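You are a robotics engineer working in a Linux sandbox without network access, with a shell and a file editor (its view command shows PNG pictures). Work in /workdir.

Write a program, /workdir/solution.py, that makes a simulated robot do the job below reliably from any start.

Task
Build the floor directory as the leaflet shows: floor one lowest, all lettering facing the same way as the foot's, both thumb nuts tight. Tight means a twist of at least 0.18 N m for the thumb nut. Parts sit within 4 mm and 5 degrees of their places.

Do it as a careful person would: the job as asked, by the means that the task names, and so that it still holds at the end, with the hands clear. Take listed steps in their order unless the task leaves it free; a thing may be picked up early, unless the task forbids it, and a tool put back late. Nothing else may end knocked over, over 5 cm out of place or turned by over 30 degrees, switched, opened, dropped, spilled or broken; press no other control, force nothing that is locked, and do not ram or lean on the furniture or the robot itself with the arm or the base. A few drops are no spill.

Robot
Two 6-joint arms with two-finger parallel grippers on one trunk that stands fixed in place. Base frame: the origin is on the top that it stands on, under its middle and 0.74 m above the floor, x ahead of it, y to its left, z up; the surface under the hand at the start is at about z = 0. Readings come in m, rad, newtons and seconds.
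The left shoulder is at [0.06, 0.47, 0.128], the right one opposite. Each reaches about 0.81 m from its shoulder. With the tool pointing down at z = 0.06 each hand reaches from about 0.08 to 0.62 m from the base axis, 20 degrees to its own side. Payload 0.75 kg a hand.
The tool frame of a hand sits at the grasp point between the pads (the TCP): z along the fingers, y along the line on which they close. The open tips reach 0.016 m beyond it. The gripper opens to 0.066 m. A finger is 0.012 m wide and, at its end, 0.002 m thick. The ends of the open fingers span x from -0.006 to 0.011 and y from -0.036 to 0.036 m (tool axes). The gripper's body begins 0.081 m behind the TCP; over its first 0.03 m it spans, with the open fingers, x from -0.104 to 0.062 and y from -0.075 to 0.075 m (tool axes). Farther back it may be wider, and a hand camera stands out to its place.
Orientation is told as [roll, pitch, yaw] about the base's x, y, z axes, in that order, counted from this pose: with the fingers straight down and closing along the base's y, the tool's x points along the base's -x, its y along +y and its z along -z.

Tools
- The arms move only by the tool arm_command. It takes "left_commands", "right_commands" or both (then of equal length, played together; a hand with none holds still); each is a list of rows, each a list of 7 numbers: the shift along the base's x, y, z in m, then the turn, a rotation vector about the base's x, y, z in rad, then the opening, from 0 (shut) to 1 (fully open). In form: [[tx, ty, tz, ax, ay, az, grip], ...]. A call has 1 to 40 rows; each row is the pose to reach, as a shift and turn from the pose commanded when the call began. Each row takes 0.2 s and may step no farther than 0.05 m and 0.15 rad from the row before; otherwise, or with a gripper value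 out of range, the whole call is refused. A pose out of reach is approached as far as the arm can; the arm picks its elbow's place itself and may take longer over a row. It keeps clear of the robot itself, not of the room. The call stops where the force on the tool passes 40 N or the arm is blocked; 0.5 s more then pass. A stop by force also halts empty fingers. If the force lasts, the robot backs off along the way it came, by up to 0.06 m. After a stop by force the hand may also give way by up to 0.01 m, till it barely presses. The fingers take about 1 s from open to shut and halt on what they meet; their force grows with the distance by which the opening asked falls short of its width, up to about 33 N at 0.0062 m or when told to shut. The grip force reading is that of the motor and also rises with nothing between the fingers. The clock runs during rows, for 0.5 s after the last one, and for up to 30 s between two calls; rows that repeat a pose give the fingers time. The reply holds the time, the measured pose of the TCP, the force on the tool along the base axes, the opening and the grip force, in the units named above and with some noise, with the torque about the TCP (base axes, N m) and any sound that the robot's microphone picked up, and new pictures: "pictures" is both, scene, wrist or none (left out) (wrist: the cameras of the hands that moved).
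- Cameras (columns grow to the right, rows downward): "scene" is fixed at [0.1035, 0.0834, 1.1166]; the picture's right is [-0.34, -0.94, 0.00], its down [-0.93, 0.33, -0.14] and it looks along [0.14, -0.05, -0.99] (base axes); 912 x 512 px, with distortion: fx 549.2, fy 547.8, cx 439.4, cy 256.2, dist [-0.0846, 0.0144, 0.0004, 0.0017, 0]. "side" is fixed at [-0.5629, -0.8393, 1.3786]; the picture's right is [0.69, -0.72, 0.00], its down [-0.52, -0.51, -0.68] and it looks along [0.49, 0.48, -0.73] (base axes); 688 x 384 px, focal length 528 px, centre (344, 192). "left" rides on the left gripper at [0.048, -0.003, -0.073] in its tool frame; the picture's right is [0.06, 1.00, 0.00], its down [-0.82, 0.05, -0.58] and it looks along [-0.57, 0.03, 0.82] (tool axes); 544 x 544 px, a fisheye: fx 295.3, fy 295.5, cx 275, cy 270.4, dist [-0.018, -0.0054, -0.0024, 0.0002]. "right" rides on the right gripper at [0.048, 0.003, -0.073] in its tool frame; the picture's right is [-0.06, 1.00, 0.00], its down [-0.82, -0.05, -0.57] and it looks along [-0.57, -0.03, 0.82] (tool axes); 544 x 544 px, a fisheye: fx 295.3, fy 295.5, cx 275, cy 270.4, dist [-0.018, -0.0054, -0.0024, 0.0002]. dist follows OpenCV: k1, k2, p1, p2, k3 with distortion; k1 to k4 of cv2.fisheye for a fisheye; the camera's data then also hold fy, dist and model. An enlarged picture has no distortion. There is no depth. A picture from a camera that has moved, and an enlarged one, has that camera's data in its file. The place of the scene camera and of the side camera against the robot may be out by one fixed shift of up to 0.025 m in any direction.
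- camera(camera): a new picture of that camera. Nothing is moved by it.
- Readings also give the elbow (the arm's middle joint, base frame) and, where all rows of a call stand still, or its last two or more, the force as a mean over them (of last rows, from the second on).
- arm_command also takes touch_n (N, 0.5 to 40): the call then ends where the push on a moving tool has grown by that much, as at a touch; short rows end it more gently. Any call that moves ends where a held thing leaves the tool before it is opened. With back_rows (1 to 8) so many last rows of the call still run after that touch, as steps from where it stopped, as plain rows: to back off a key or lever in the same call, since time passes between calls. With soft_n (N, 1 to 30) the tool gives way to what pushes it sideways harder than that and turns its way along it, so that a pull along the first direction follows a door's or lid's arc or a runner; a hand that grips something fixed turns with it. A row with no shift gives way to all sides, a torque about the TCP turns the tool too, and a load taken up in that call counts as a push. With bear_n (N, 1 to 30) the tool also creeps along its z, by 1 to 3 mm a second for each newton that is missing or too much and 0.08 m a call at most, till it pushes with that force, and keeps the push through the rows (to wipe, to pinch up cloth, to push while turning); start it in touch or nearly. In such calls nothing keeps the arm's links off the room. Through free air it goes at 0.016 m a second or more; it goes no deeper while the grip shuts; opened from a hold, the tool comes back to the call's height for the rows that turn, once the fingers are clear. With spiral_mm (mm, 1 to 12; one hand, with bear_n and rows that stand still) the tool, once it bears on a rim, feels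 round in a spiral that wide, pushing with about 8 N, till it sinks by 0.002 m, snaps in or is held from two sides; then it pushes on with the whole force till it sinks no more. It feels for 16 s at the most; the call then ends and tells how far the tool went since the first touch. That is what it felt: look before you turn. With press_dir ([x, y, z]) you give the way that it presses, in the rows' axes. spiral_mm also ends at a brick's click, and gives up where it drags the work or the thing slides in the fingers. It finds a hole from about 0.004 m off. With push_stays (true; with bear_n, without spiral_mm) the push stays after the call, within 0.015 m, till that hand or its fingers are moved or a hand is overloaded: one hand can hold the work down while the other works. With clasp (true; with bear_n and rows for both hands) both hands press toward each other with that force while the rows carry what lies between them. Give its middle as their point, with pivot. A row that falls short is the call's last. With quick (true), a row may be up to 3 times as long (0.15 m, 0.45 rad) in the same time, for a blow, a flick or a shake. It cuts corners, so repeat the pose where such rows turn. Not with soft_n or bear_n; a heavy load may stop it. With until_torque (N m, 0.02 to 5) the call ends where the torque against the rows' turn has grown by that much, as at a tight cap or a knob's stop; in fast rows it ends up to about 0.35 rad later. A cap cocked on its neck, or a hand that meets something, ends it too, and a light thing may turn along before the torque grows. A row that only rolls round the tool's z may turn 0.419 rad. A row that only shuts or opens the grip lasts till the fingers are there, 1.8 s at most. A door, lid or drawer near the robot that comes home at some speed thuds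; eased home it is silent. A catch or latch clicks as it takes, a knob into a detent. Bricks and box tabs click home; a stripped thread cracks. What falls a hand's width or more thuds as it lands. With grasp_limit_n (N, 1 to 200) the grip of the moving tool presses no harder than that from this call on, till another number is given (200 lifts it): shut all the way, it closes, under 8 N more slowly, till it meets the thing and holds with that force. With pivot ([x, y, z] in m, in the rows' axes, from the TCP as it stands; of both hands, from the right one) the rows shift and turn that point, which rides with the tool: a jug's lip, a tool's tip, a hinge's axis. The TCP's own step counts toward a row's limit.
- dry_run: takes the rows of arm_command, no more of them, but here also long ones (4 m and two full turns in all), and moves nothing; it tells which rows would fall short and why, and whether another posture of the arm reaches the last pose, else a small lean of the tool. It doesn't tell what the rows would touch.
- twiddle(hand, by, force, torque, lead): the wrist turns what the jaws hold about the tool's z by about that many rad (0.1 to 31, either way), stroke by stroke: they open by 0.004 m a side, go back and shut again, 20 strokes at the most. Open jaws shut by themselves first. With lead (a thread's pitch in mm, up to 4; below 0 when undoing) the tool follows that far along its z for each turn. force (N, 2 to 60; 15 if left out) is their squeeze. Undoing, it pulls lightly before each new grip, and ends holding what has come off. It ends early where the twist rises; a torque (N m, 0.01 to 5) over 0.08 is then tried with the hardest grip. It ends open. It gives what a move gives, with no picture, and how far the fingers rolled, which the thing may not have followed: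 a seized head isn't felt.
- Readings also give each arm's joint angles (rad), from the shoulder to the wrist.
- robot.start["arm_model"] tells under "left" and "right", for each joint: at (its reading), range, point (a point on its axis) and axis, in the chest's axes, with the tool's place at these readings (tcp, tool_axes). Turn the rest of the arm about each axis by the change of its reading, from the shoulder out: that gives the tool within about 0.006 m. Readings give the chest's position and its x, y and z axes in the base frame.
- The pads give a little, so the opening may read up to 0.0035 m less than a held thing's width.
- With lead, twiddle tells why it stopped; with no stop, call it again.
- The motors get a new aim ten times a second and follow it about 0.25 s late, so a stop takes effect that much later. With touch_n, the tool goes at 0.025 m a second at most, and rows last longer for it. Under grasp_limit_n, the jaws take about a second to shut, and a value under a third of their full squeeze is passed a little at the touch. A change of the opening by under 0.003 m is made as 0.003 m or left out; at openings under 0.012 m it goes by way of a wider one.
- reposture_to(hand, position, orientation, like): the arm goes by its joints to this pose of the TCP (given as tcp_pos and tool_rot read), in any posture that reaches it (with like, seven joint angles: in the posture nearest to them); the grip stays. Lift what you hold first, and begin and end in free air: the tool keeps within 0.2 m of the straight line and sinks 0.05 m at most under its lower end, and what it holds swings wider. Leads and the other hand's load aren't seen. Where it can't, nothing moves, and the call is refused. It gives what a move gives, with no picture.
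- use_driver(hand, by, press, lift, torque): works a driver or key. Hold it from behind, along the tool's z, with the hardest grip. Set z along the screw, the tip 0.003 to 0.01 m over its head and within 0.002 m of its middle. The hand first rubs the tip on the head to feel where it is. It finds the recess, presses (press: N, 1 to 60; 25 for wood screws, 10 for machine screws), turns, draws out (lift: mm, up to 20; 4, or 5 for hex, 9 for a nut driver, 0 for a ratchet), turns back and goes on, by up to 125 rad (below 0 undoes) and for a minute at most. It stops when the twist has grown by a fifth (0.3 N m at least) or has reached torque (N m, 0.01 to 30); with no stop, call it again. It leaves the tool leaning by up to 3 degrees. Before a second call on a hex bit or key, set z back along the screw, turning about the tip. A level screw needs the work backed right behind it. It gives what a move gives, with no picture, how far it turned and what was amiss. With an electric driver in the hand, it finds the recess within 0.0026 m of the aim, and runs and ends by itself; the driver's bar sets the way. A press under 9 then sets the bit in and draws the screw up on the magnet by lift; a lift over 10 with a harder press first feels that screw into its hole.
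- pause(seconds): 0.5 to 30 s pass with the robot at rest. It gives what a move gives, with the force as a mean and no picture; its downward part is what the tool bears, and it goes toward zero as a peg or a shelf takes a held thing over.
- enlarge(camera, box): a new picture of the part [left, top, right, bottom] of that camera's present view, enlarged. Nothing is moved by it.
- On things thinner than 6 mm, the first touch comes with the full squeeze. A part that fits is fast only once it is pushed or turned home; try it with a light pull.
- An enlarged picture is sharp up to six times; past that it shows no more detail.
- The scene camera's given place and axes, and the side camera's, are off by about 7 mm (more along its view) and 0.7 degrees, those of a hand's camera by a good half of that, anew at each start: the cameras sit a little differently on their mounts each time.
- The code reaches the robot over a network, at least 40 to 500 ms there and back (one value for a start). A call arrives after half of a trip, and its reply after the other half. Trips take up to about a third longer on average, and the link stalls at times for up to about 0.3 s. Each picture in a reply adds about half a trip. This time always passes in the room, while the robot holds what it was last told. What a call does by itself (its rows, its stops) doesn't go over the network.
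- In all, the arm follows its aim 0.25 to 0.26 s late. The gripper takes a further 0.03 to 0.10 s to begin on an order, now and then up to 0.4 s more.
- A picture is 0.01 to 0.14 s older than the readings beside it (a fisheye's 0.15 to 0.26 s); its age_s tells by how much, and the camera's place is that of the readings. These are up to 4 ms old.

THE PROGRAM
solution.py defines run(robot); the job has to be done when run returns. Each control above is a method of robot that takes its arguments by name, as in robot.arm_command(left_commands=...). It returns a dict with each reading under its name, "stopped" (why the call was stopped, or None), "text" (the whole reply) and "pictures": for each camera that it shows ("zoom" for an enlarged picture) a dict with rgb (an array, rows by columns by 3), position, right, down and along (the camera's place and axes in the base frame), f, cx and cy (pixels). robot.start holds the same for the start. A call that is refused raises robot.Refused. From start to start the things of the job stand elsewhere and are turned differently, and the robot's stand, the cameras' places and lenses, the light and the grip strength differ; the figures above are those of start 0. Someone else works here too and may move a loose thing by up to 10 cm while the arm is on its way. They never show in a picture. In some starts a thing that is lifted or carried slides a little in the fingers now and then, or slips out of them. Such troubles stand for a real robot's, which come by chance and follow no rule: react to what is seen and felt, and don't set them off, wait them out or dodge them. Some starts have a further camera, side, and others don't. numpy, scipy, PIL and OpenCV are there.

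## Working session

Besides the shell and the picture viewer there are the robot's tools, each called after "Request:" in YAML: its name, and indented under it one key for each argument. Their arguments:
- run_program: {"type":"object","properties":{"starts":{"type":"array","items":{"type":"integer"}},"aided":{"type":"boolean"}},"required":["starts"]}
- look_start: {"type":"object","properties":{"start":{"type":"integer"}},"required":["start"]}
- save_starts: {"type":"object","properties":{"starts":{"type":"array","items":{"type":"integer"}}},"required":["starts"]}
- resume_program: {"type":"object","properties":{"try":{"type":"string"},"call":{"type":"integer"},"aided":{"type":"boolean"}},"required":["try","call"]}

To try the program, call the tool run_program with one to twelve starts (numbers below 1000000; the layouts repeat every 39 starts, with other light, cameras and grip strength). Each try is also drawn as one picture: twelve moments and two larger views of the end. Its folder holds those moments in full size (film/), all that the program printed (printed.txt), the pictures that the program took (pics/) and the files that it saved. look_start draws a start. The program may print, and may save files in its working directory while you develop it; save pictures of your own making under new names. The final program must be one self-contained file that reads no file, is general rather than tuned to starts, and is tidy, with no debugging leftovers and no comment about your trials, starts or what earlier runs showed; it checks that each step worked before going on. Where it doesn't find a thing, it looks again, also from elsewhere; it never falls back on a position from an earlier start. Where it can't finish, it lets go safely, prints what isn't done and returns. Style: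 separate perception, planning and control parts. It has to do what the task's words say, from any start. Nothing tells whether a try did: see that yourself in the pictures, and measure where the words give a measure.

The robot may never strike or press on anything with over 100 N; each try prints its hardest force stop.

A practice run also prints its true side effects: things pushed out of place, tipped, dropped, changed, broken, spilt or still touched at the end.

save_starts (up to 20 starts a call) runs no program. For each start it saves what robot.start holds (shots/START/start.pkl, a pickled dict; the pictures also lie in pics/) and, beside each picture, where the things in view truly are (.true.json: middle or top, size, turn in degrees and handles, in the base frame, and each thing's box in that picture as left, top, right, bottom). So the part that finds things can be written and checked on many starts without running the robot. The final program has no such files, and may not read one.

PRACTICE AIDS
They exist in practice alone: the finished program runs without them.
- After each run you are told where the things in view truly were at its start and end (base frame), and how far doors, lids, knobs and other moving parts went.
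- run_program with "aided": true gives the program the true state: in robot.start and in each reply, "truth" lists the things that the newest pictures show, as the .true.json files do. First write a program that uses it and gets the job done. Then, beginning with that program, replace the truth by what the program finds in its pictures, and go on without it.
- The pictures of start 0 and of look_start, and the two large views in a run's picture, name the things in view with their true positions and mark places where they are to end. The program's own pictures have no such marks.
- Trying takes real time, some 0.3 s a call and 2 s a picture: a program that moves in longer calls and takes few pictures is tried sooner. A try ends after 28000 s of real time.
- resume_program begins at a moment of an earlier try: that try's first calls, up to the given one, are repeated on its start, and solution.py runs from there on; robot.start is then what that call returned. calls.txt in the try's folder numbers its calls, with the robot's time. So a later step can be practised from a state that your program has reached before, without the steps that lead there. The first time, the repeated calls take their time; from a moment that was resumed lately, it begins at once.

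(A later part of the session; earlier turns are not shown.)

```bash
cd /workdir && cat src/m_fitter.py src/j_mate.py
```

```text
# ======================================================================================================
# Control: carrying out the matings
# ======================================================================================================

def spots(centres, half):
    return (np.array(centres, float)[:, None] + BOX_CORNERS * half).reshape(-1, 3)


class Fitter:
    """One hand takes its load through a mating while the other one's camera watches. Each kind of mating tells
    what there is to watch (outlook), what the load is aimed at (targets), and makes attempts to get it in."""

    def __init__(self, crew, mating):
        self.crew, self.world, self.mating, self.thing, self.foot = crew, crew.world, mating, mating.thing, mating.foot
        self.hand, self.variant = self.fetch()
        self.arm, self.watcher = crew.arms[self.hand], other_hand(self.hand)
        self.start, self.seat = mating.path(self.variant)[0], mating.seat(self.variant)
        self.sights, self.distance, self.wish = self.outlook()

    def fetch(self):
        return self.crew.bring(self.thing, self.mating)

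    def work(self):
        self.crew.survey.follow_moves(self.crew.eyes.picture("scene"))
        self.crew.go(self.hand, self.tool_for(self.start))
        self.post_watcher(self.wish)
        for _ in range(5):
            self.thing.loosen(SLIDE)
            self.measure()
            if self.thing.shape in LETTERING and self.crew.survey.orient(self.crew.view, self.thing):
                raise Trouble(f"the {self.thing.name} is held the wrong way round")
            with contextlib.suppress(Stopped, Lost):
                if self.attempt() and self.is_in():
                    break
            self.withdraw()
        else:
            raise Trouble(f"the {self.thing.name} does not go into its place")
        self.release()
        if self.crew.look(self.watcher, [self.foot, self.thing])[1] is False:
            raise Lost(self.thing)

    def tool_for(self, pose):
        return self.mating.anchor(self.variant) @ pose @ inverse(self.thing.local)

    def place(self):
        """The load's pose in the foot's frame."""
        return inverse(self.mating.anchor(self.variant)) @ self.thing.pose

    def postures(self):
        tools = self.mating.tools(self.variant, self.crew.held(self.hand))
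        return [q for q in (posture(self.hand, tool) for tool in tools) if q is not None]

    def post_watcher(self, wish):
        if not self.crew.watch(self.watcher, apply(self.foot.pose, self.sights), self.distance, wish, self.postures()):
            self.crew.park(self.watcher, ask=False)
            self.watcher = "scene"

    def measure(self):
        """Both cameras find the load and what it is aimed at."""
        box = apply(self.foot.pose, spots(self.sights, 0.03))
        found = np.array([self.crew.look(camera, self.targets() + [self.thing], points)
                          for camera, points in ((self.hand, None), (self.watcher, box))], bool)
        if not found[:, :-1].any():
            raise Lost(self.foot)
        if not found[:, -1].any():
            raise Lost(self.thing)

    def pin_down(self, points, limit):
        """Measure, and once more from the side if that leaves points of the load in doubt along one line."""
        self.measure()
        doubt = max((self.world.belief.worst(self.thing, target, points) for target in self.targets()), key=norm)
        if norm(doubt) > limit and self.watcher in HANDS:
            self.post_watcher(lambda ray: 0.3 * self.wish(ray) + 10 * (ray @ unit(doubt)) ** 2)
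            self.measure()

    def hover(self, pose, points, across=0.001, height=0.002):
        """Come to rest in free air with these points of the load in their places."""
        return self.arm.settle(self.tool_for(pose), apply(self.thing.local, points), across, height)

    def slide(self, *poses, pace=0.12):
        """Move in touch with the work; gives by how much the load stays above the last pose."""
        self.arm.line(*[self.tool_for(pose) for pose in poses], pace=pace, free=False, rest=1)
        return self.place()[2, 3] - poses[-1][2, 3]

    def press(self, pose):
        """Slide to a pose, and aim lower if the arm's friction keeps the load above it."""
        high = self.slide(pose)
        if high > 0.0015:
            self.slide(raised(pose, -min(high, 0.004)))
        return self.place()[2, 3] - pose[2, 3]

    def off(self, pose, points):
        """Look, after a touch that may have turned the load in the fingers, how far its points lie from a pose's."""
        self.thing.loosen(spread(1.2, (2, 3, 1)))
        self.measure()
        return apply(self.place(), points) - apply(pose, points)

    def is_in(self):
        place = inverse(self.mating.anchor(self.variant)) @ self.foot.pose @ self.mating.entered(self.variant)
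        return (np.abs(self.off(place, self.ENDS)) < self.TOLERANCE).all()

    def withdraw(self):
        self.slide(raised(self.place(), max(self.start[2, 3] - self.place()[2, 3], 0.002)), pace=0.25)
        self.arm.regain_aim()
        self.thing.loosen(spread(1.2, (2, 3, 1)))
        if not self.crew.grips(self.hand):
            raise Lost(self.thing)
        self.arm.line(self.tool_for(self.start))

    def release(self):
        self.thing.attach(self.foot, self.mating.entered(self.variant), self.PLAY)
        self.crew.let_go(self.hand, self.crew.widths[self.hand], self.mating.retreat(self.arm.tool.pose))


class PostFitter(Fitter):
    PLAY, ENDS, TOLERANCE = spread((0.4, 0.4, 0.3), (0.3, 0.3, 1)), [0.02 * EZ], (0.004, 0.004, 0.007)

    def outlook(self):
        return spots([(self.seat[0, 3], 0, FOOT_TOP + 0.006)], (0.0125, 0.0125, 0.005)), 0.2, dipping(35)

    def targets(self):
        return [self.foot]

    def attempt(self):
        stage, lean, inset = functools.partial(self.mating.stage, self.variant), self.mating.LEAN, self.mating.INSET
        corner = [POST_HALF * self.variant[1]]
        self.hover(stage(lean, inset, -0.005), corner, 0.002)
        self.pin_down(corner, 0.0012)
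        self.hover(stage(lean, inset, 0.0015), corner, 0.0025, 0.001)
        self.press(stage(lean, 0.001, 0.004))
        self.press(stage(lean, -0.006, 0.0075))
        for share, depth in ((0.7, 0.009), (0.35, 0.012), (0, 0.016)):
            if self.press(stage(share * lean, -0.008, depth)) > 0.006:
                return False
        self.slide(stage(0, -0.002, 0.021))
        return self.press(raised(self.seat, -0.001)) < 0.004


class SlatFitter(Fitter):
    PLAY, ENDS, TOLERANCE = spread((0.8, 0.5, 0.5), (1, 0.2, 0.2)), along_x((-SLAT_HALF, SLAT_HALF), 0, 0), (0.005, 0.005, 0.01)

    def outlook(self):
        sights = spots(along_x((-0.095, 0.095), 0, POST_TOP + 0.02), (0.002, 0.012, 0.015))
        return sights, 0.22, looking(self.foot.pose[:3, 1] - 0.5 * EZ)

    def targets(self):
        return self.mating.posts()

    def attempt(self):
        stage, roll, inset = functools.partial(self.mating.stage, self.variant), self.mating.ROLL, self.mating.INSET
        ends, entered = self.ENDS, shift(z=POST_TOP - 0.014)
        self.hover(stage(roll, inset, -0.026), ends)
        self.pin_down(ends, 0.0013)
        self.hover(stage(roll, inset, -0.003), ends, 0.0008)
        self.press(stage(roll, inset, 0.003))
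        self.press(stage(roll, -0.002, 0.0045))
        self.slide(stage(0.6 * roll, -0.003, 0.007))
        self.slide(stage(0.25 * roll, -0.003, 0.01), entered)
        if (np.abs(self.off(entered, ends)) > (0.005, 0.004, 0.007)).any():
            return False
        self.slide(raised(self.seat, 0.004), pace=0.3)
        return self.press(raised(self.seat, -0.001)) < 0.005


class RailFitter(Fitter):
    PLAY, ENDS, TOLERANCE = spread((0.8, 0.8, 0.3), (0.5, 0.2, 0.3)), along_x((-SOCKET_X, SOCKET_X), 0, 0), (0.004, 0.004, 0.006)

    def outlook(self):
        sights = spots(along_x((-SOCKET_X, SOCKET_X), 0, POST_TOP + 0.015), (0.012, 0.012, 0.01))
        return sights, 0.22, looking(self.foot.pose[:3, 1] - 0.4 * EZ)

    def targets(self):
        return self.mating.posts()

    def attempt(self):
        holes, entered = self.ENDS, raised(self.seat, 0.011)
        self.hover(raised(self.seat, 0.03), holes)
        self.pin_down(holes, 0.001)
        self.hover(raised(self.seat, 0.024), holes, 0.0008, 0.0012)
        self.press(entered)
        if (np.abs(self.off(entered, holes)) > (0.004, 0.004, 0.006)).any():
            return False
        return self.press(raised(self.seat, -0.001)) < 0.004


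class NutFitter(Fitter):
    """Slips a nut over its stud, and screws it down with strokes of the wrist until the twist has risen."""

    GRIP, OPEN, LIGHT, TIGHT, ROLLS = np.array([0.0008, 0, 0.012]), 0.038, 12, 0.29, np.linspace(-2.5, 2.5, 21)
    PLAY, ENDS, TOLERANCE = spread((1, 1, 0.3), 0.3), [np.zeros(3)], (0.004, 0.004, 0.003)

    def outlook(self):
        return spots([self.seat[:3, 3] + 0.018 * EZ], (0.006, 0.006, 0.012)), 0.17, dipping(15)

    def targets(self):
        return [self.world.thing("rail"), self.mating.post(self.variant)]

    def postures(self):
        return [np.r_[self.arm.limb.joints[:5], roll] for roll in self.ROLLS[::2]]

    def attempt(self):
        tip, mouth = STUD_TIP - POST_LENGTH - RAIL_THICKNESS, self.ENDS
        self.hover(raised(self.seat, tip + 0.006), mouth)
        self.pin_down(mouth, 0.0007)
        self.hover(raised(self.seat, tip + 0.002), mouth, 0.0006, 0.0015)
        return self.press(raised(self.seat, THREAD_LENGTH)) < 0.004

    def release(self):
        self.thing.attach(self.foot, self.mating.entered(self.variant), self.PLAY)
        self.screw_down()

    def screw_down(self):
        """Long strokes with a light grip run the nut down. A firm grip would tip the frame wherever the fingers
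        stand askew to the stud, so the strokes that tighten it keep to the rolls at which they close level."""
        axis, idle, resisted, wanted = self.arm.tool.pose[:3, 2], [], False, self.TIGHT
        long, level = self.stroke_ends(1.0), self.stroke_ends(0.09)
        for _ in range(40):
            firm = resisted or self.height() < 0.0002
            first, last = level if firm else long
            self.take_hold(first + (self.arm.limb.joints[5] - first + 0.3) % (np.pi / 4) - 0.3, axis, 200 if firm else self.LIGHT)
            start, resisted = self.arm.limb.joints[5], False
            brisk = 0 if firm else np.clip(self.height() / THREAD_PITCH * 2 * np.pi - 5, 0, last - start)
            try:
                self.arm.roll(brisk, 0.3, until_torque=0.15)
                self.arm.roll(last - start - brisk, 0.08, until_torque=0.1)
                resisted = self.arm.twist() > 0.2
                idle += [] if resisted else [self.arm.twist()]
            except Stopped:
                resisted = True
            if firm and self.tighten(np.clip(np.median(idle or [0.1]), 0.08, 0.15), wanted, last + 0.2):
                self.crew.tight.add(self.thing)
                return self.crew.let_go(self.hand, 2 * NUT_RADIUS, self.mating.retreat(self.arm.tool.pose))
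            wanted = max(wanted - 0.02 * (firm and resisted), 0.22)
            resisted = resisted and (not firm or self.height() < 0.001)
            self.thing.local = raised(self.thing.local, -THREAD_PITCH * (self.arm.limb.joints[5] - start) / (2 * np.pi))
        raise Trouble(f"the {self.thing.name} does not get tight")

    def height(self):
        return self.thing.local[2, 3] - self.world.thing("rail").local[2, 3] - RAIL_THICKNESS

    def stroke_ends(self, slant):
        """The longest range of the wrist's roll in which the hand touches nothing and closes with little slant."""
        room, q = Room(self.world, self.hand, self.OPEN, self.mating.built()), self.arm.limb.joints
        blocked = [roll for roll in self.ROLLS if room.clearance(np.r_[q[:5], roll]) < 0.002]
        rolls = np.arange(max([roll + 0.25 for roll in blocked if roll < q[5]], default=self.ROLLS[0]),
                          min([roll - 0.25 for roll in blocked if roll > q[5]], default=self.ROLLS[-1]), 0.05)
        level = [abs(tool_at(self.hand, np.r_[q[:5], roll])[2, 1]) < slant for roll in rolls]
        runs = [[roll for roll, _ in run] for fit, run in itertools.groupby(zip(rolls, level), lambda item: item[1]) if fit]
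        longest = max(runs, key=len, default=[q[5]])
        return min(longest[0], longest[-1] - 0.8), longest[-1]

    def take_hold(self, roll, axis, force):
        """Open, draw back, roll the wrist back, centre the fingers on the nut and shut them."""
        arm = self.arm
        arm.grip(self.OPEN)
        arm.regain_aim()
        arm.line(backed(arm.tool.pose, np.clip(0.026 - apply(inverse(arm.tool.pose) @ self.thing.pose, 0.0105 * EZ)[2], 0, 0.016)), rest=0)
        arm.roll(roll - arm.limb.joints[5], 0.4)
        self.foot.loosen(spread((1, 1, 0), (0, 0, 0.3)))
        self.thing.loosen(spread((0.5, 0.5, 0.1), 0.2))
        self.measure()
        rotation = turn(np.cross(arm.tool.pose[:3, 2], axis)) @ arm.tool.pose[:3, :3]
        tool = frame(rotation, apply(self.thing.pose, 0.0105 * EZ) - rotation @ self.GRIP)
        arm.settle(tool, [self.GRIP], 0.0009, 0.0013, tries=6)
        arm.grip(0, force)
        if arm.limb.gap < 0.02:
            raise Lost(self.thing)

    def tighten(self, friction, wanted, last):
        """Small turns until the twist is there. It dips while the fingers slip to the next flats."""
        twists = []
        while self.arm.limb.joints[5] < last and self.arm.limb.gap > 0.02:
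            self.arm.roll(0.035, 0.035)
            twists.append(self.arm.twist() - friction)
            if len(twists) > 1 and min(twists[-2:]) > wanted:
                return True
            if len(twists) > 9 and max(twists[-10:]) < 0.09:
                break
        return False


class NutTightener(NutFitter):
    """Screws down a nut that already sits on its stud."""

    def fetch(self):
        options = [(cost, variant, hand, grasp) for hand in HANDS
                   for (cost, variant), grasp in zip(self.mating.options(hand, GRASPS[NUT]), GRASPS[NUT])]
        _, variant, hand, grasp = min(options, key=lambda option: option[0])
        self.crew.go(hand, self.mating.tools(variant, grasp)[-1], self.OPEN)
        self.crew.arms[hand].line(backed(self.crew.arms[hand].tool.pose, -0.008))
        return hand, variant

    def work(self):
        self.post_watcher(self.wish)
        self.screw_down()


class PlateFitter(Fitter):
    PLAY, ENDS, TOLERANCE = spread((0.8, 0.8, 0.3), (4, 0.2, 0.3)), along_x((-PLATE_HALF, PLATE_HALF), 0, 0), (0.003, 0.003, 0.004)

    def outlook(self):
        sights = spots(along_x((-0.07, 0.07), 0, POST_TOP + 0.03), (0.002, 0.006, 0.008))
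        return sights, 0.2, looking(self.foot.pose[:3, 1] - 0.7 * EZ)

    def targets(self):
        return [self.world.thing("rail")]

    def attempt(self):
        stage, ends = functools.partial(self.mating.stage, self.variant), self.ENDS
        self.hover(stage(1, 0.0035, -0.005), ends, 0.0015)
        self.pin_down(ends, 0.0013)
        self.press(stage(1, 0.0035, 0.004))
        self.press(stage(1, -0.002, 0.005))
        self.slide(stage(0.5, -0.002, 0.006), stage(0, -0.001, 0.009))
        return self.press(raised(self.seat, -0.001)) < 0.005


# ======================================================================================================
# Planning: the matings
# ======================================================================================================

class Mating:
    """How a part goes to its place. A variant is one way to do it; path(variant) gives the part's poses from
    the hover to the seat in the foot's frame, and unfit(grasp) the hardship of doing it with a grasp."""

    RETREAT, LEAST = 0.05, 0.002

    def __init__(self, world, thing):
        self.world, self.thing, self.foot = world, thing, world.thing("foot")

    def built(self):
        return self.world.riders(self.foot)

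    def posts(self):
        return sorted((thing for thing in self.built() if thing.shape is POST), key=lambda post: post.local[0, 3])

    def anchor(self, variant):
        """The foot's frame, shifted and turned to fit the tops of the posts, which have some play."""
        tops = [apply(post.local, POST_LENGTH * EZ) for post in self.posts()]
        (x, y, z), (dx, dy, _) = (tops[0] + tops[1]) / 2, tops[1] - tops[0]
        return self.foot.pose @ flat_pose(x, y, np.arctan2(dy, dx), z - POST_TOP)

    def entered(self, variant):
        """The part's pose on the foot once it is in and let go."""
        return inverse(self.foot.pose) @ self.anchor(variant) @ self.seat(variant)

    def tools(self, variant, grasp):
        anchor = self.anchor(variant)
        tools = [anchor @ pose @ grasp.pose for pose in self.path(variant)]
        return tools + [self.retreat(tools[-1])]

    def retreat(self, tool):
        return backed(tool, self.RETREAT)

    def options(self, hand, grasps):
        """For each grasp, the least hardship of the mating, and the variant that has it."""
        rooms = functools.lru_cache(None)(
            lambda width: Room(self.world, hand, open_gap(width), self.built(), [self.thing], alone=True))
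        options = []
        for grasp in grasps:
            unfit = self.unfit(grasp)
            costs = [unfit + rooms(grasp.width).cost(self.tools(variant, grasp), self.LEAST) if unfit < np.inf else unfit
                     for variant in self.variants]
            options.append((min(costs), self.variants[int(np.argmin(costs))]))
        return options


def pivoted(pose, point, vector):
    """A pose turned by a rotation vector about a point, both given in its own frame."""
    return pose @ small_move(np.r_[0, 0, 0, vector], point)


class PostMating(Mating):
    """A post leans so that one corner dips into the socket, is pushed into the socket's corner, and rises upright."""

    LEAN, INSET = 13 * DEG, 0.005

    def __init__(self, world, thing, sides):
        super().__init__(world, thing)
        self.variants = [(side, np.array([u, v, 0])) for side in sides for u in (-1, 1) for v in (-1, 1)]

    def anchor(self, variant):
        return self.foot.pose

    def seat(self, variant):
        return flat_pose(variant[0] * SOCKET_X, 0, np.pi * (variant[0] > 0), SOCKET_FLOOR)

    def stage(self, variant, lean, inset, depth):
        corner = variant[1]
        upright = self.seat(variant) @ shift(*corner * (SOCKET_HALF - POST_HALF - inset) + (FOOT_TOP - SOCKET_FLOOR - depth) * EZ)
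        return pivoted(upright, POST_HALF * corner, lean * np.cross(EZ, corner))

    def path(self, variant):
        return [self.stage(variant, self.LEAN, self.INSET, -0.02), self.stage(variant, 0, 0, 0.008), self.seat(variant)]

    def unfit(self, grasp):
        return 0.0 if apply(grasp.pose, PAD)[2] > 0.17 else np.inf


class SlatMating(Mating):
    """A slat is rolled so that its lower edge finds the grooves, rolled back, and lowered onto the stack."""

    ROLL, INSET, LEAST = 33 * DEG, 0.0033, 0.003

    def __init__(self, world, thing, floor):
        super().__init__(world, thing)
        self.floor, self.variants = floor, [-1, 1]

    def seat(self, variant=None):
        return shift(z=FOOT_TOP + self.floor * SLAT_HEIGHT)

    def stage(self, side, roll, inset, depth):
        upright = shift(0, side * (GROOVE_HALF - THICKNESS / 2 - inset), POST_TOP - depth)
        return pivoted(upright, side * THICKNESS / 2 * EY, -side * roll * EX)

    def path(self, variant):
        heights = np.arange(self.seat()[2, 3], POST_TOP, 0.026)[::-1]
        return [self.stage(variant, self.ROLL, self.INSET, depth) for depth in (-0.04, 0)] + [shift(z=z) for z in heights]

    def retreat(self, tool):
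        return raised(tool, POST_TOP + 0.045 - tool[2, 3])

    def unfit(self, grasp):
        pad = apply(grasp.pose, PAD)
        return (pad[0] / 0.03) ** 2 if grasp.width == THICKNESS and grasp.pose[2, 2] < 0 and abs(pad[0]) < 0.06 else np.inf


class RailMating(Mating):
    variants = [0, np.pi]

    def seat(self, variant):
        return flat_pose(0, 0, variant, POST_TOP)

    def path(self, variant):
        return [raised(self.seat(variant), 0.045), self.seat(variant)]

    def unfit(self, grasp):
        pad = apply(grasp.pose, PAD)
        return (pad[0] / 0.04) ** 2 if grasp.pose[2, 2] < -0.7 and abs(pad[0]) < 0.07 else np.inf


class NutMating(Mating):
    def __init__(self, world, thing, sides):
        super().__init__(world, thing)
        self.variants = [(side, yaw) for side in sides for yaw in np.arange(0, 2 * np.pi, np.pi / 6)]

    def post(self, variant):
        return self.posts()[variant[0] > 0]

    def anchor(self, variant):
        top = apply(self.post(variant).local, (POST_LENGTH + 0.02) * EZ)
        return self.foot.pose @ shift(*top - (variant[0] * SOCKET_X, 0, POST_TOP + 0.02))

    def seat(self, variant):
        return flat_pose(variant[0] * SOCKET_X, 0, variant[1], POST_TOP + RAIL_THICKNESS)

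    def entered(self, variant):
        return raised(super().entered(variant), THREAD_LENGTH)

    def path(self, variant):
        seat = self.seat(variant)
        return [raised(seat, 0.028), seat @ flat_pose(0, 0, 0.5, 0.012), seat @ flat_pose(0, 0, -0.5, 0.012), seat]

    def retreat(self, tool):
        return backed(tool, 0.03)

    def unfit(self, grasp):
        lean = np.arccos(-grasp.pose[2, 2].clip(-1, 1))
        return (lean / (4 * DEG)) ** 2 if lean < 18 * DEG else np.inf


class PlateMating(Mating):
    """The plate leans so that one corner dips into the rail's slot, like a post."""

    ROLL, PITCH = 20 * DEG, 3 * DEG
    variants = [np.array([u, v, 0]) for u in (-1, 1) for v in (-1, 1)]

    def anchor(self, variant):
        rail = self.world.thing("rail").local
        return self.foot.pose @ flat_pose(*rail[:2, 3], np.arctan(rail[1, 0] / rail[0, 0]), rail[2, 3] - POST_TOP)

    def seat(self, variant=None):
        return shift(z=POST_TOP + RAIL_THICKNESS)

    def stage(self, corner, share, inset, depth):
        upright = shift(*corner * (0.001 - np.asarray(inset)) + (POST_TOP + RAIL_HEIGHT - depth) * EZ)
        lean = share * np.array([-corner[1] * self.ROLL, corner[0] * self.PITCH, 0])
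        return pivoted(upright, corner * (PLATE_HALF, THICKNESS / 2, 0), lean)

    def path(self, variant):
        return [self.stage(variant, 1, 0.004, -0.02), self.seat()]

    def unfit(self, grasp):
        pad = apply(grasp.pose, PAD)
        return (pad[0] / 0.04) ** 2 if grasp.width == THICKNESS and grasp.pose[2, 2] < 0 else np.inf
```

```bash
cd /workdir && cat src/f_belief.py
```

```text
# ======================================================================================================
# Perception: what is believed about arms, cameras and things
# ======================================================================================================

class Belief:
    """One covariance over the errors of all poses; every fitted picture corrects all that it bears on."""

    def __init__(self):
        self.cov, self.members = np.zeros((0, 0)), []

    def enrol(self, member):
        self.members.append(member)
        self.cov = np.pad(self.cov, (0, 6))
        return slice(len(self.cov) - 6, len(self.cov))

    def fade(self, slot, keep, doubt):
        """Keep a share of what is known about six errors and fill up with fresh doubt."""
        self.cov[slot] *= keep
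        self.cov[:, slot] *= keep
        self.cov[slot, slot] += (1 - keep ** 2) * np.diag(doubt ** 2)

    def relation(self, body, other):
        """How the errors move a body against another one, as a small move in the body's frame."""
        return adjoint(inverse(body.pose)) @ (body.slope() - other.slope())

    def worst(self, body, other, points):
        """The largest doubt about points of a body against another one, as a vector in the base frame."""
        slopes = [adjoint(shift(*-np.asarray(point)))[:3] @ self.relation(body, other) for point in points]
        values, vectors = max((np.linalg.eigh(slope @ self.cov @ slope.T) for slope in slopes), key=lambda e: e[0][-1])
        return body.pose[:3, :3] @ vectors[:, -1] * np.sqrt(values[-1])

    def learn(self, fit, slope, noise):
        back = np.linalg.inv(fit.root)
        slope, noise, sharpness = back @ slope, back @ noise @ back.T, np.linalg.inv(fit.cov)
        news = sharpness - np.eye(6)
        gain = self.cov @ slope.T @ np.linalg.inv(np.eye(6) + news @ (slope @ self.cov @ slope.T + noise))
        change = gain @ sharpness @ fit.x
        self.cov = self.cov - gain @ news @ slope @ self.cov
        self.cov = (self.cov + self.cov.T) / 2
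        for number, member in enumerate(self.members):
            member.absorb(change[6 * number:6 * number + 6])


class Limb:
    """An arm's joints: the motors' readings and their constant offsets."""

    def __init__(self, belief, hand):
        self.belief, self.hand, self.parent = belief, hand, None
        self.slot, self.read, self.offset, self.gap = belief.enrol(self), None, np.zeros(6), OPENING
        belief.fade(self.slot, 0, np.array([0.8, 0.9, 0.9, 2.3, 1.8, 1.8]) * DEG)

    @property
    def joints(self):
        return self.read + self.offset

    @property
    def pose(self):
        return tool_at(self.hand, self.joints)

    def slope(self):
        _, points, axes = arm_chain(self.hand, self.joints)
        slope = np.zeros((6, len(self.belief.cov)))
        slope[:, self.slot] = np.hstack([np.cross(points, axes), axes]).T
        return slope

    def absorb(self, change):
        self.offset = self.offset + change


class Body:
    """A thing, a camera or a tool. It sits on a parent, or on the table if that is None."""

    def __init__(self, belief, name, shape, parent, local, doubt):
        self.belief, self.name, self.shape, self.slot = belief, name, shape, belief.enrol(self)
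        self.attach(parent, local, doubt)

    def attach(self, parent, local, doubt, pivot=np.eye(4)):
        """The doubt is about small moves of the frame pivot, which is given in the body's frame."""
        self.parent, self.local, self.pivot = parent, local, pivot
        self.belief.fade(self.slot, 0, doubt)

    def loosen(self, doubt):
        self.belief.cov[self.slot, self.slot] += np.diag(doubt ** 2)

    def reframe(self, turned):
        """The body lies as before, but its own frame is found to be turned against the one assumed."""
        self.local, self.pivot = self.local @ turned, inverse(turned) @ self.pivot

    @property
    def pose(self):
        return self.parent.pose @ self.local if self.parent else self.local

    def rides_on(self, other):
        return self is other or isinstance(self.parent, Body) and self.parent.rides_on(other)

    def base(self):
        """The thing, on the table or in a hand, that this one rides on."""
        return self.parent.base() if self.parent and self.parent.shape else self

    def slope(self):
        slope = self.parent.slope() if self.parent else np.zeros((6, len(self.belief.cov)))
        slope[:, self.slot] += adjoint(self.pose @ self.pivot)
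        return slope

    def absorb(self, change):
        self.local = self.local @ self.pivot @ small_move(change) @ inverse(self.pivot)


class World:
    """The believed state of the workplace."""

    SWAY = spread(0.7, 0.15)

    def __init__(self, start):
        self.belief, self.things = Belief(), []
        self.limbs = {hand: Limb(self.belief, hand) for hand in HANDS}
        self.tools, self.cameras = {}, {}
        for hand, limb in self.limbs.items():
            self.tools[hand] = Body(self.belief, hand + " tool", None, limb, np.eye(4), self.SWAY)
        for name, picture in start["pictures"].items():
            if name in HANDS:
                place = self.tools[name], camera_mount(name), spread((2.5, 2.5, 5), 0.3)
            else:
                place = None, View(picture).given, spread((13, 13, 16), 0.5)
            self.cameras[name] = Body(self.belief, name, None, *place)
        self.note(start)

    def note(self, reply):
        for hand, limb in self.limbs.items():
            if hand + "_tcp_pos" in reply:
                motors = np.delete(reply[hand + "_joint angles"], 2) * JOINT_SIGN[hand]
                self.note_tool(hand, read_pose(reply, hand), motors)
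                limb.gap = reply[hand + "_finger_gap"]

    def note_tool(self, hand, pose, near):
        """A new reading of a tool's pose. What is known of its sway fades as the arm moves."""
        limb, tool = self.limbs[hand], self.tools[hand]
        read = joints_for(hand, pose, near)
        read = near if read is None or np.abs(read - near).max() > 0.2 else read
        keep = 0.0 if limb.read is None else 0.98 * np.exp(-norm(read - limb.read))
        limb.read, tool.local = read, between(np.eye(4), tool.local, keep)
        self.belief.fade(tool.slot, keep, self.SWAY)

    @contextlib.contextmanager
    def supposing(self, hand, joints):
        """The world as it would be with an arm at other joint angles."""
        limb = self.limbs[hand]
        read, limb.read = limb.read, joints - limb.offset
        yield
        limb.read = read

    def add(self, name, shape, parent, local, doubt):
        self.things.append(Body(self.belief, name, shape, parent, local, doubt))
        return self.things[-1]

    def thing(self, name):
        return next((thing for thing in self.things if thing.name == name), None)

    def load(self, hand):
        return next((thing for thing in self.things if thing.parent is self.tools[hand]), None)

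    def standing(self):
        return [thing for thing in self.things if not thing.parent]

    def riders(self, body):
        return [body] + [thing for thing in self.things if thing is not body and thing.rides_on(body)]

    def loaded_shape(self, body):
        """A body's shape together with all that sits on it."""
        shape, back = Shape(), inverse(body.pose)
        for thing in self.riders(body):
            shape.add(thing.shape, back @ thing.pose)
        return shape

    def arm_balls(self, hand, joints=None, gap=None):
        limb = self.limbs[hand]
        tool, points, _ = arm_chain(hand, limb.joints if joints is None else joints)
        return np.vstack([moved_balls(tool, hand_balls(limb.gap if gap is None else gap)), link_balls(points)])

    def screen(self, camera, skip):
        """A test of which points, in a camera's frame, lie behind the arms or behind things not in skip."""
        pose = self.cameras[camera].pose
        shapes = [(thing.shape, thing.pose, -0.0002) for thing in self.things if thing not in skip]
        shapes += [(finger_shape(round(self.limbs[h].gap, 3)), self.tools[h].pose, 0.0008) for h in HANDS]
        balls = np.vstack([self.arm_balls(h)[FINGERS + len(HAND_BALLS) * (h == camera):] for h in HANDS])
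        shapes = [(shape, inverse(where) @ pose, grow) for shape, where, grow in shapes]

        def hidden(points):
            behind = balls_hide(balls, pose[:3, 3], apply(pose, points))
            for shape, back, grow in shapes:
                behind |= shape.hides(back[:3, 3], apply(back, points), grow)
            return behind

        return hidden


def read_pose(reply, hand):
    roll, pitch, yaw = reply[hand + "_tool_rot"]
    return frame(rot_z(yaw) @ rot_y(pitch) @ rot_x(roll) @ DOWN, reply[hand + "_tcp_pos"])


class Eyes:
    """Takes pictures and corrects the world's belief by them."""

    NUDGED, SLIPPED = spread((7, 7, 0), (0, 0, 2)), spread((6, 0.3, 6), (3, 8, 1))

    def __init__(self, robot, world):
        self.robot, self.world, self.belief = robot, world, world.belief
        self.whole = {name: View(picture) for name, picture in robot.start["pictures"].items()}

    def picture(self, camera, points=None):
        """A new picture; enlarged round the given points, where that pays."""
        box = None if points is None else self._box(camera, points)
        if box is None:
            view = View(self.robot.camera(camera=camera)["pictures"][camera])
        else:
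            view = View(self.robot.enlarge(camera=camera, box=box)["pictures"]["zoom"])
        view.camera = camera
        if camera in HANDS:
            self.world.note_tool(camera, view.given @ inverse(camera_mount(camera)), self.world.limbs[camera].read)
        return view

    def _box(self, camera, points):
        whole = self.whole[camera]
        pixels = whole.project(apply(inverse(self.world.cameras[camera].pose), points))
        pixels = np.clip(pixels, 0, whole.size)
        share = max(((np.ptp(pixels, axis=0) + 30) / whole.size).max(), 0.2)
        if share > 0.6:
            return None
        half = share * whole.size / 2
        middle = np.clip((pixels.min(0) + pixels.max(0)) / 2, half, whole.size - half)
        return [int(side) for side in np.r_[middle - half, middle + half]]

    def shown(self, camera, points, skip=()):
        """Which points of the base frame a camera should see."""
        seen = apply(inverse(self.world.cameras[camera].pose), points)
        return self.whole[camera].shows(seen, 10) & ~self.world.screen(camera, skip)(seen)

    def noise(self, seen):
        """Covariance of what a fit gets wrong however well it matches, for a pose in the camera's frame."""
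        ray = np.r_[inverse(seen)[:3, 3], 0, 0, 0]
        return np.diag(spread(0.15, 0.08) ** 2) + 0.002 ** 2 * np.outer(ray, ray)

    def fit(self, view, body, loaded=False, doubt=None, guess=np.eye(4)):
        """Fit a body, alone or with what sits on it, without learning from it."""
        camera = self.world.cameras[view.camera]
        seen = inverse(camera.pose) @ body.pose @ guess
        slope = self.belief.relation(body, camera)
        doubt = 1.5 * slope @ self.belief.cov @ slope.T + 4 * self.noise(seen) if doubt is None else np.diag(doubt ** 2)
        skip, shape = (self.world.riders(body), self.world.loaded_shape(body)) if loaded else ([body], body.shape)
        return Fit(view, shape, seen, doubt, self.world.screen(view.camera, skip))

    def sight(self, view, body, loaded=False, doubt=None, least=0.6):
        """Fit a body and learn from it. True if it was found, False if not, None if too little is in view."""
        fit = self.fit(view, body, loaded, doubt)
        if fit.count < 14:
            return None
        if fit.match < 0.75 and doubt is None and self.catch_up(view, body.base()):
            fit = self.fit(view, body, loaded)
        if fit.match < least:
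            return False
        self.learn(view, body, fit)
        return True

    def catch_up(self, view, body):
        """Follow a body that has slid, on the table or in the fingers, farther than was reckoned with."""
        narrow, cov = self.fit(view, body, loaded=True), self.belief.cov.copy()
        body.loosen(self.SLIPPED if body.parent else self.NUDGED)
        wide = self.fit(view, body, loaded=True)
        if wide.count > 25 and wide.match > max(0.72, narrow.match + 0.1):
            self.learn(view, body, wide)
            return True
        self.belief.cov = cov
        return False

    def likeliest(self, view, body, guesses):
        """Which of these moves of a body, in its own frame, agrees best with a picture."""
        fits = [self.fit(view, body, guess=guess) for guess in guesses]
        return guesses[int(np.argmax([fit.score - 0.5 * fit.count for fit in fits]))]

    def learn(self, view, body, fit):
        noise = self.noise(fit.pose) + np.diag((0.03 * fit.root @ fit.x) ** 2)
        self.belief.learn(fit, self.belief.relation(body, self.world.cameras[view.camera]), noise)

    def sight_fingers(self, view):
        """Finds where a hand's camera sits against its own fingers."""
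        tool, camera = self.world.tools[view.camera], self.world.cameras[view.camera]
        slope, seen = self.belief.relation(tool, camera), inverse(camera.local)
        doubt = 1.5 * slope @ self.belief.cov @ slope.T + self.noise(seen)
        fit = Fit(view, finger_shape(round(self.world.limbs[view.camera].gap, 4)), seen, doubt, spacing=4)
        if fit.match > 0.7:
            self.learn(view, tool, fit)
        return fit.match > 0.7
```

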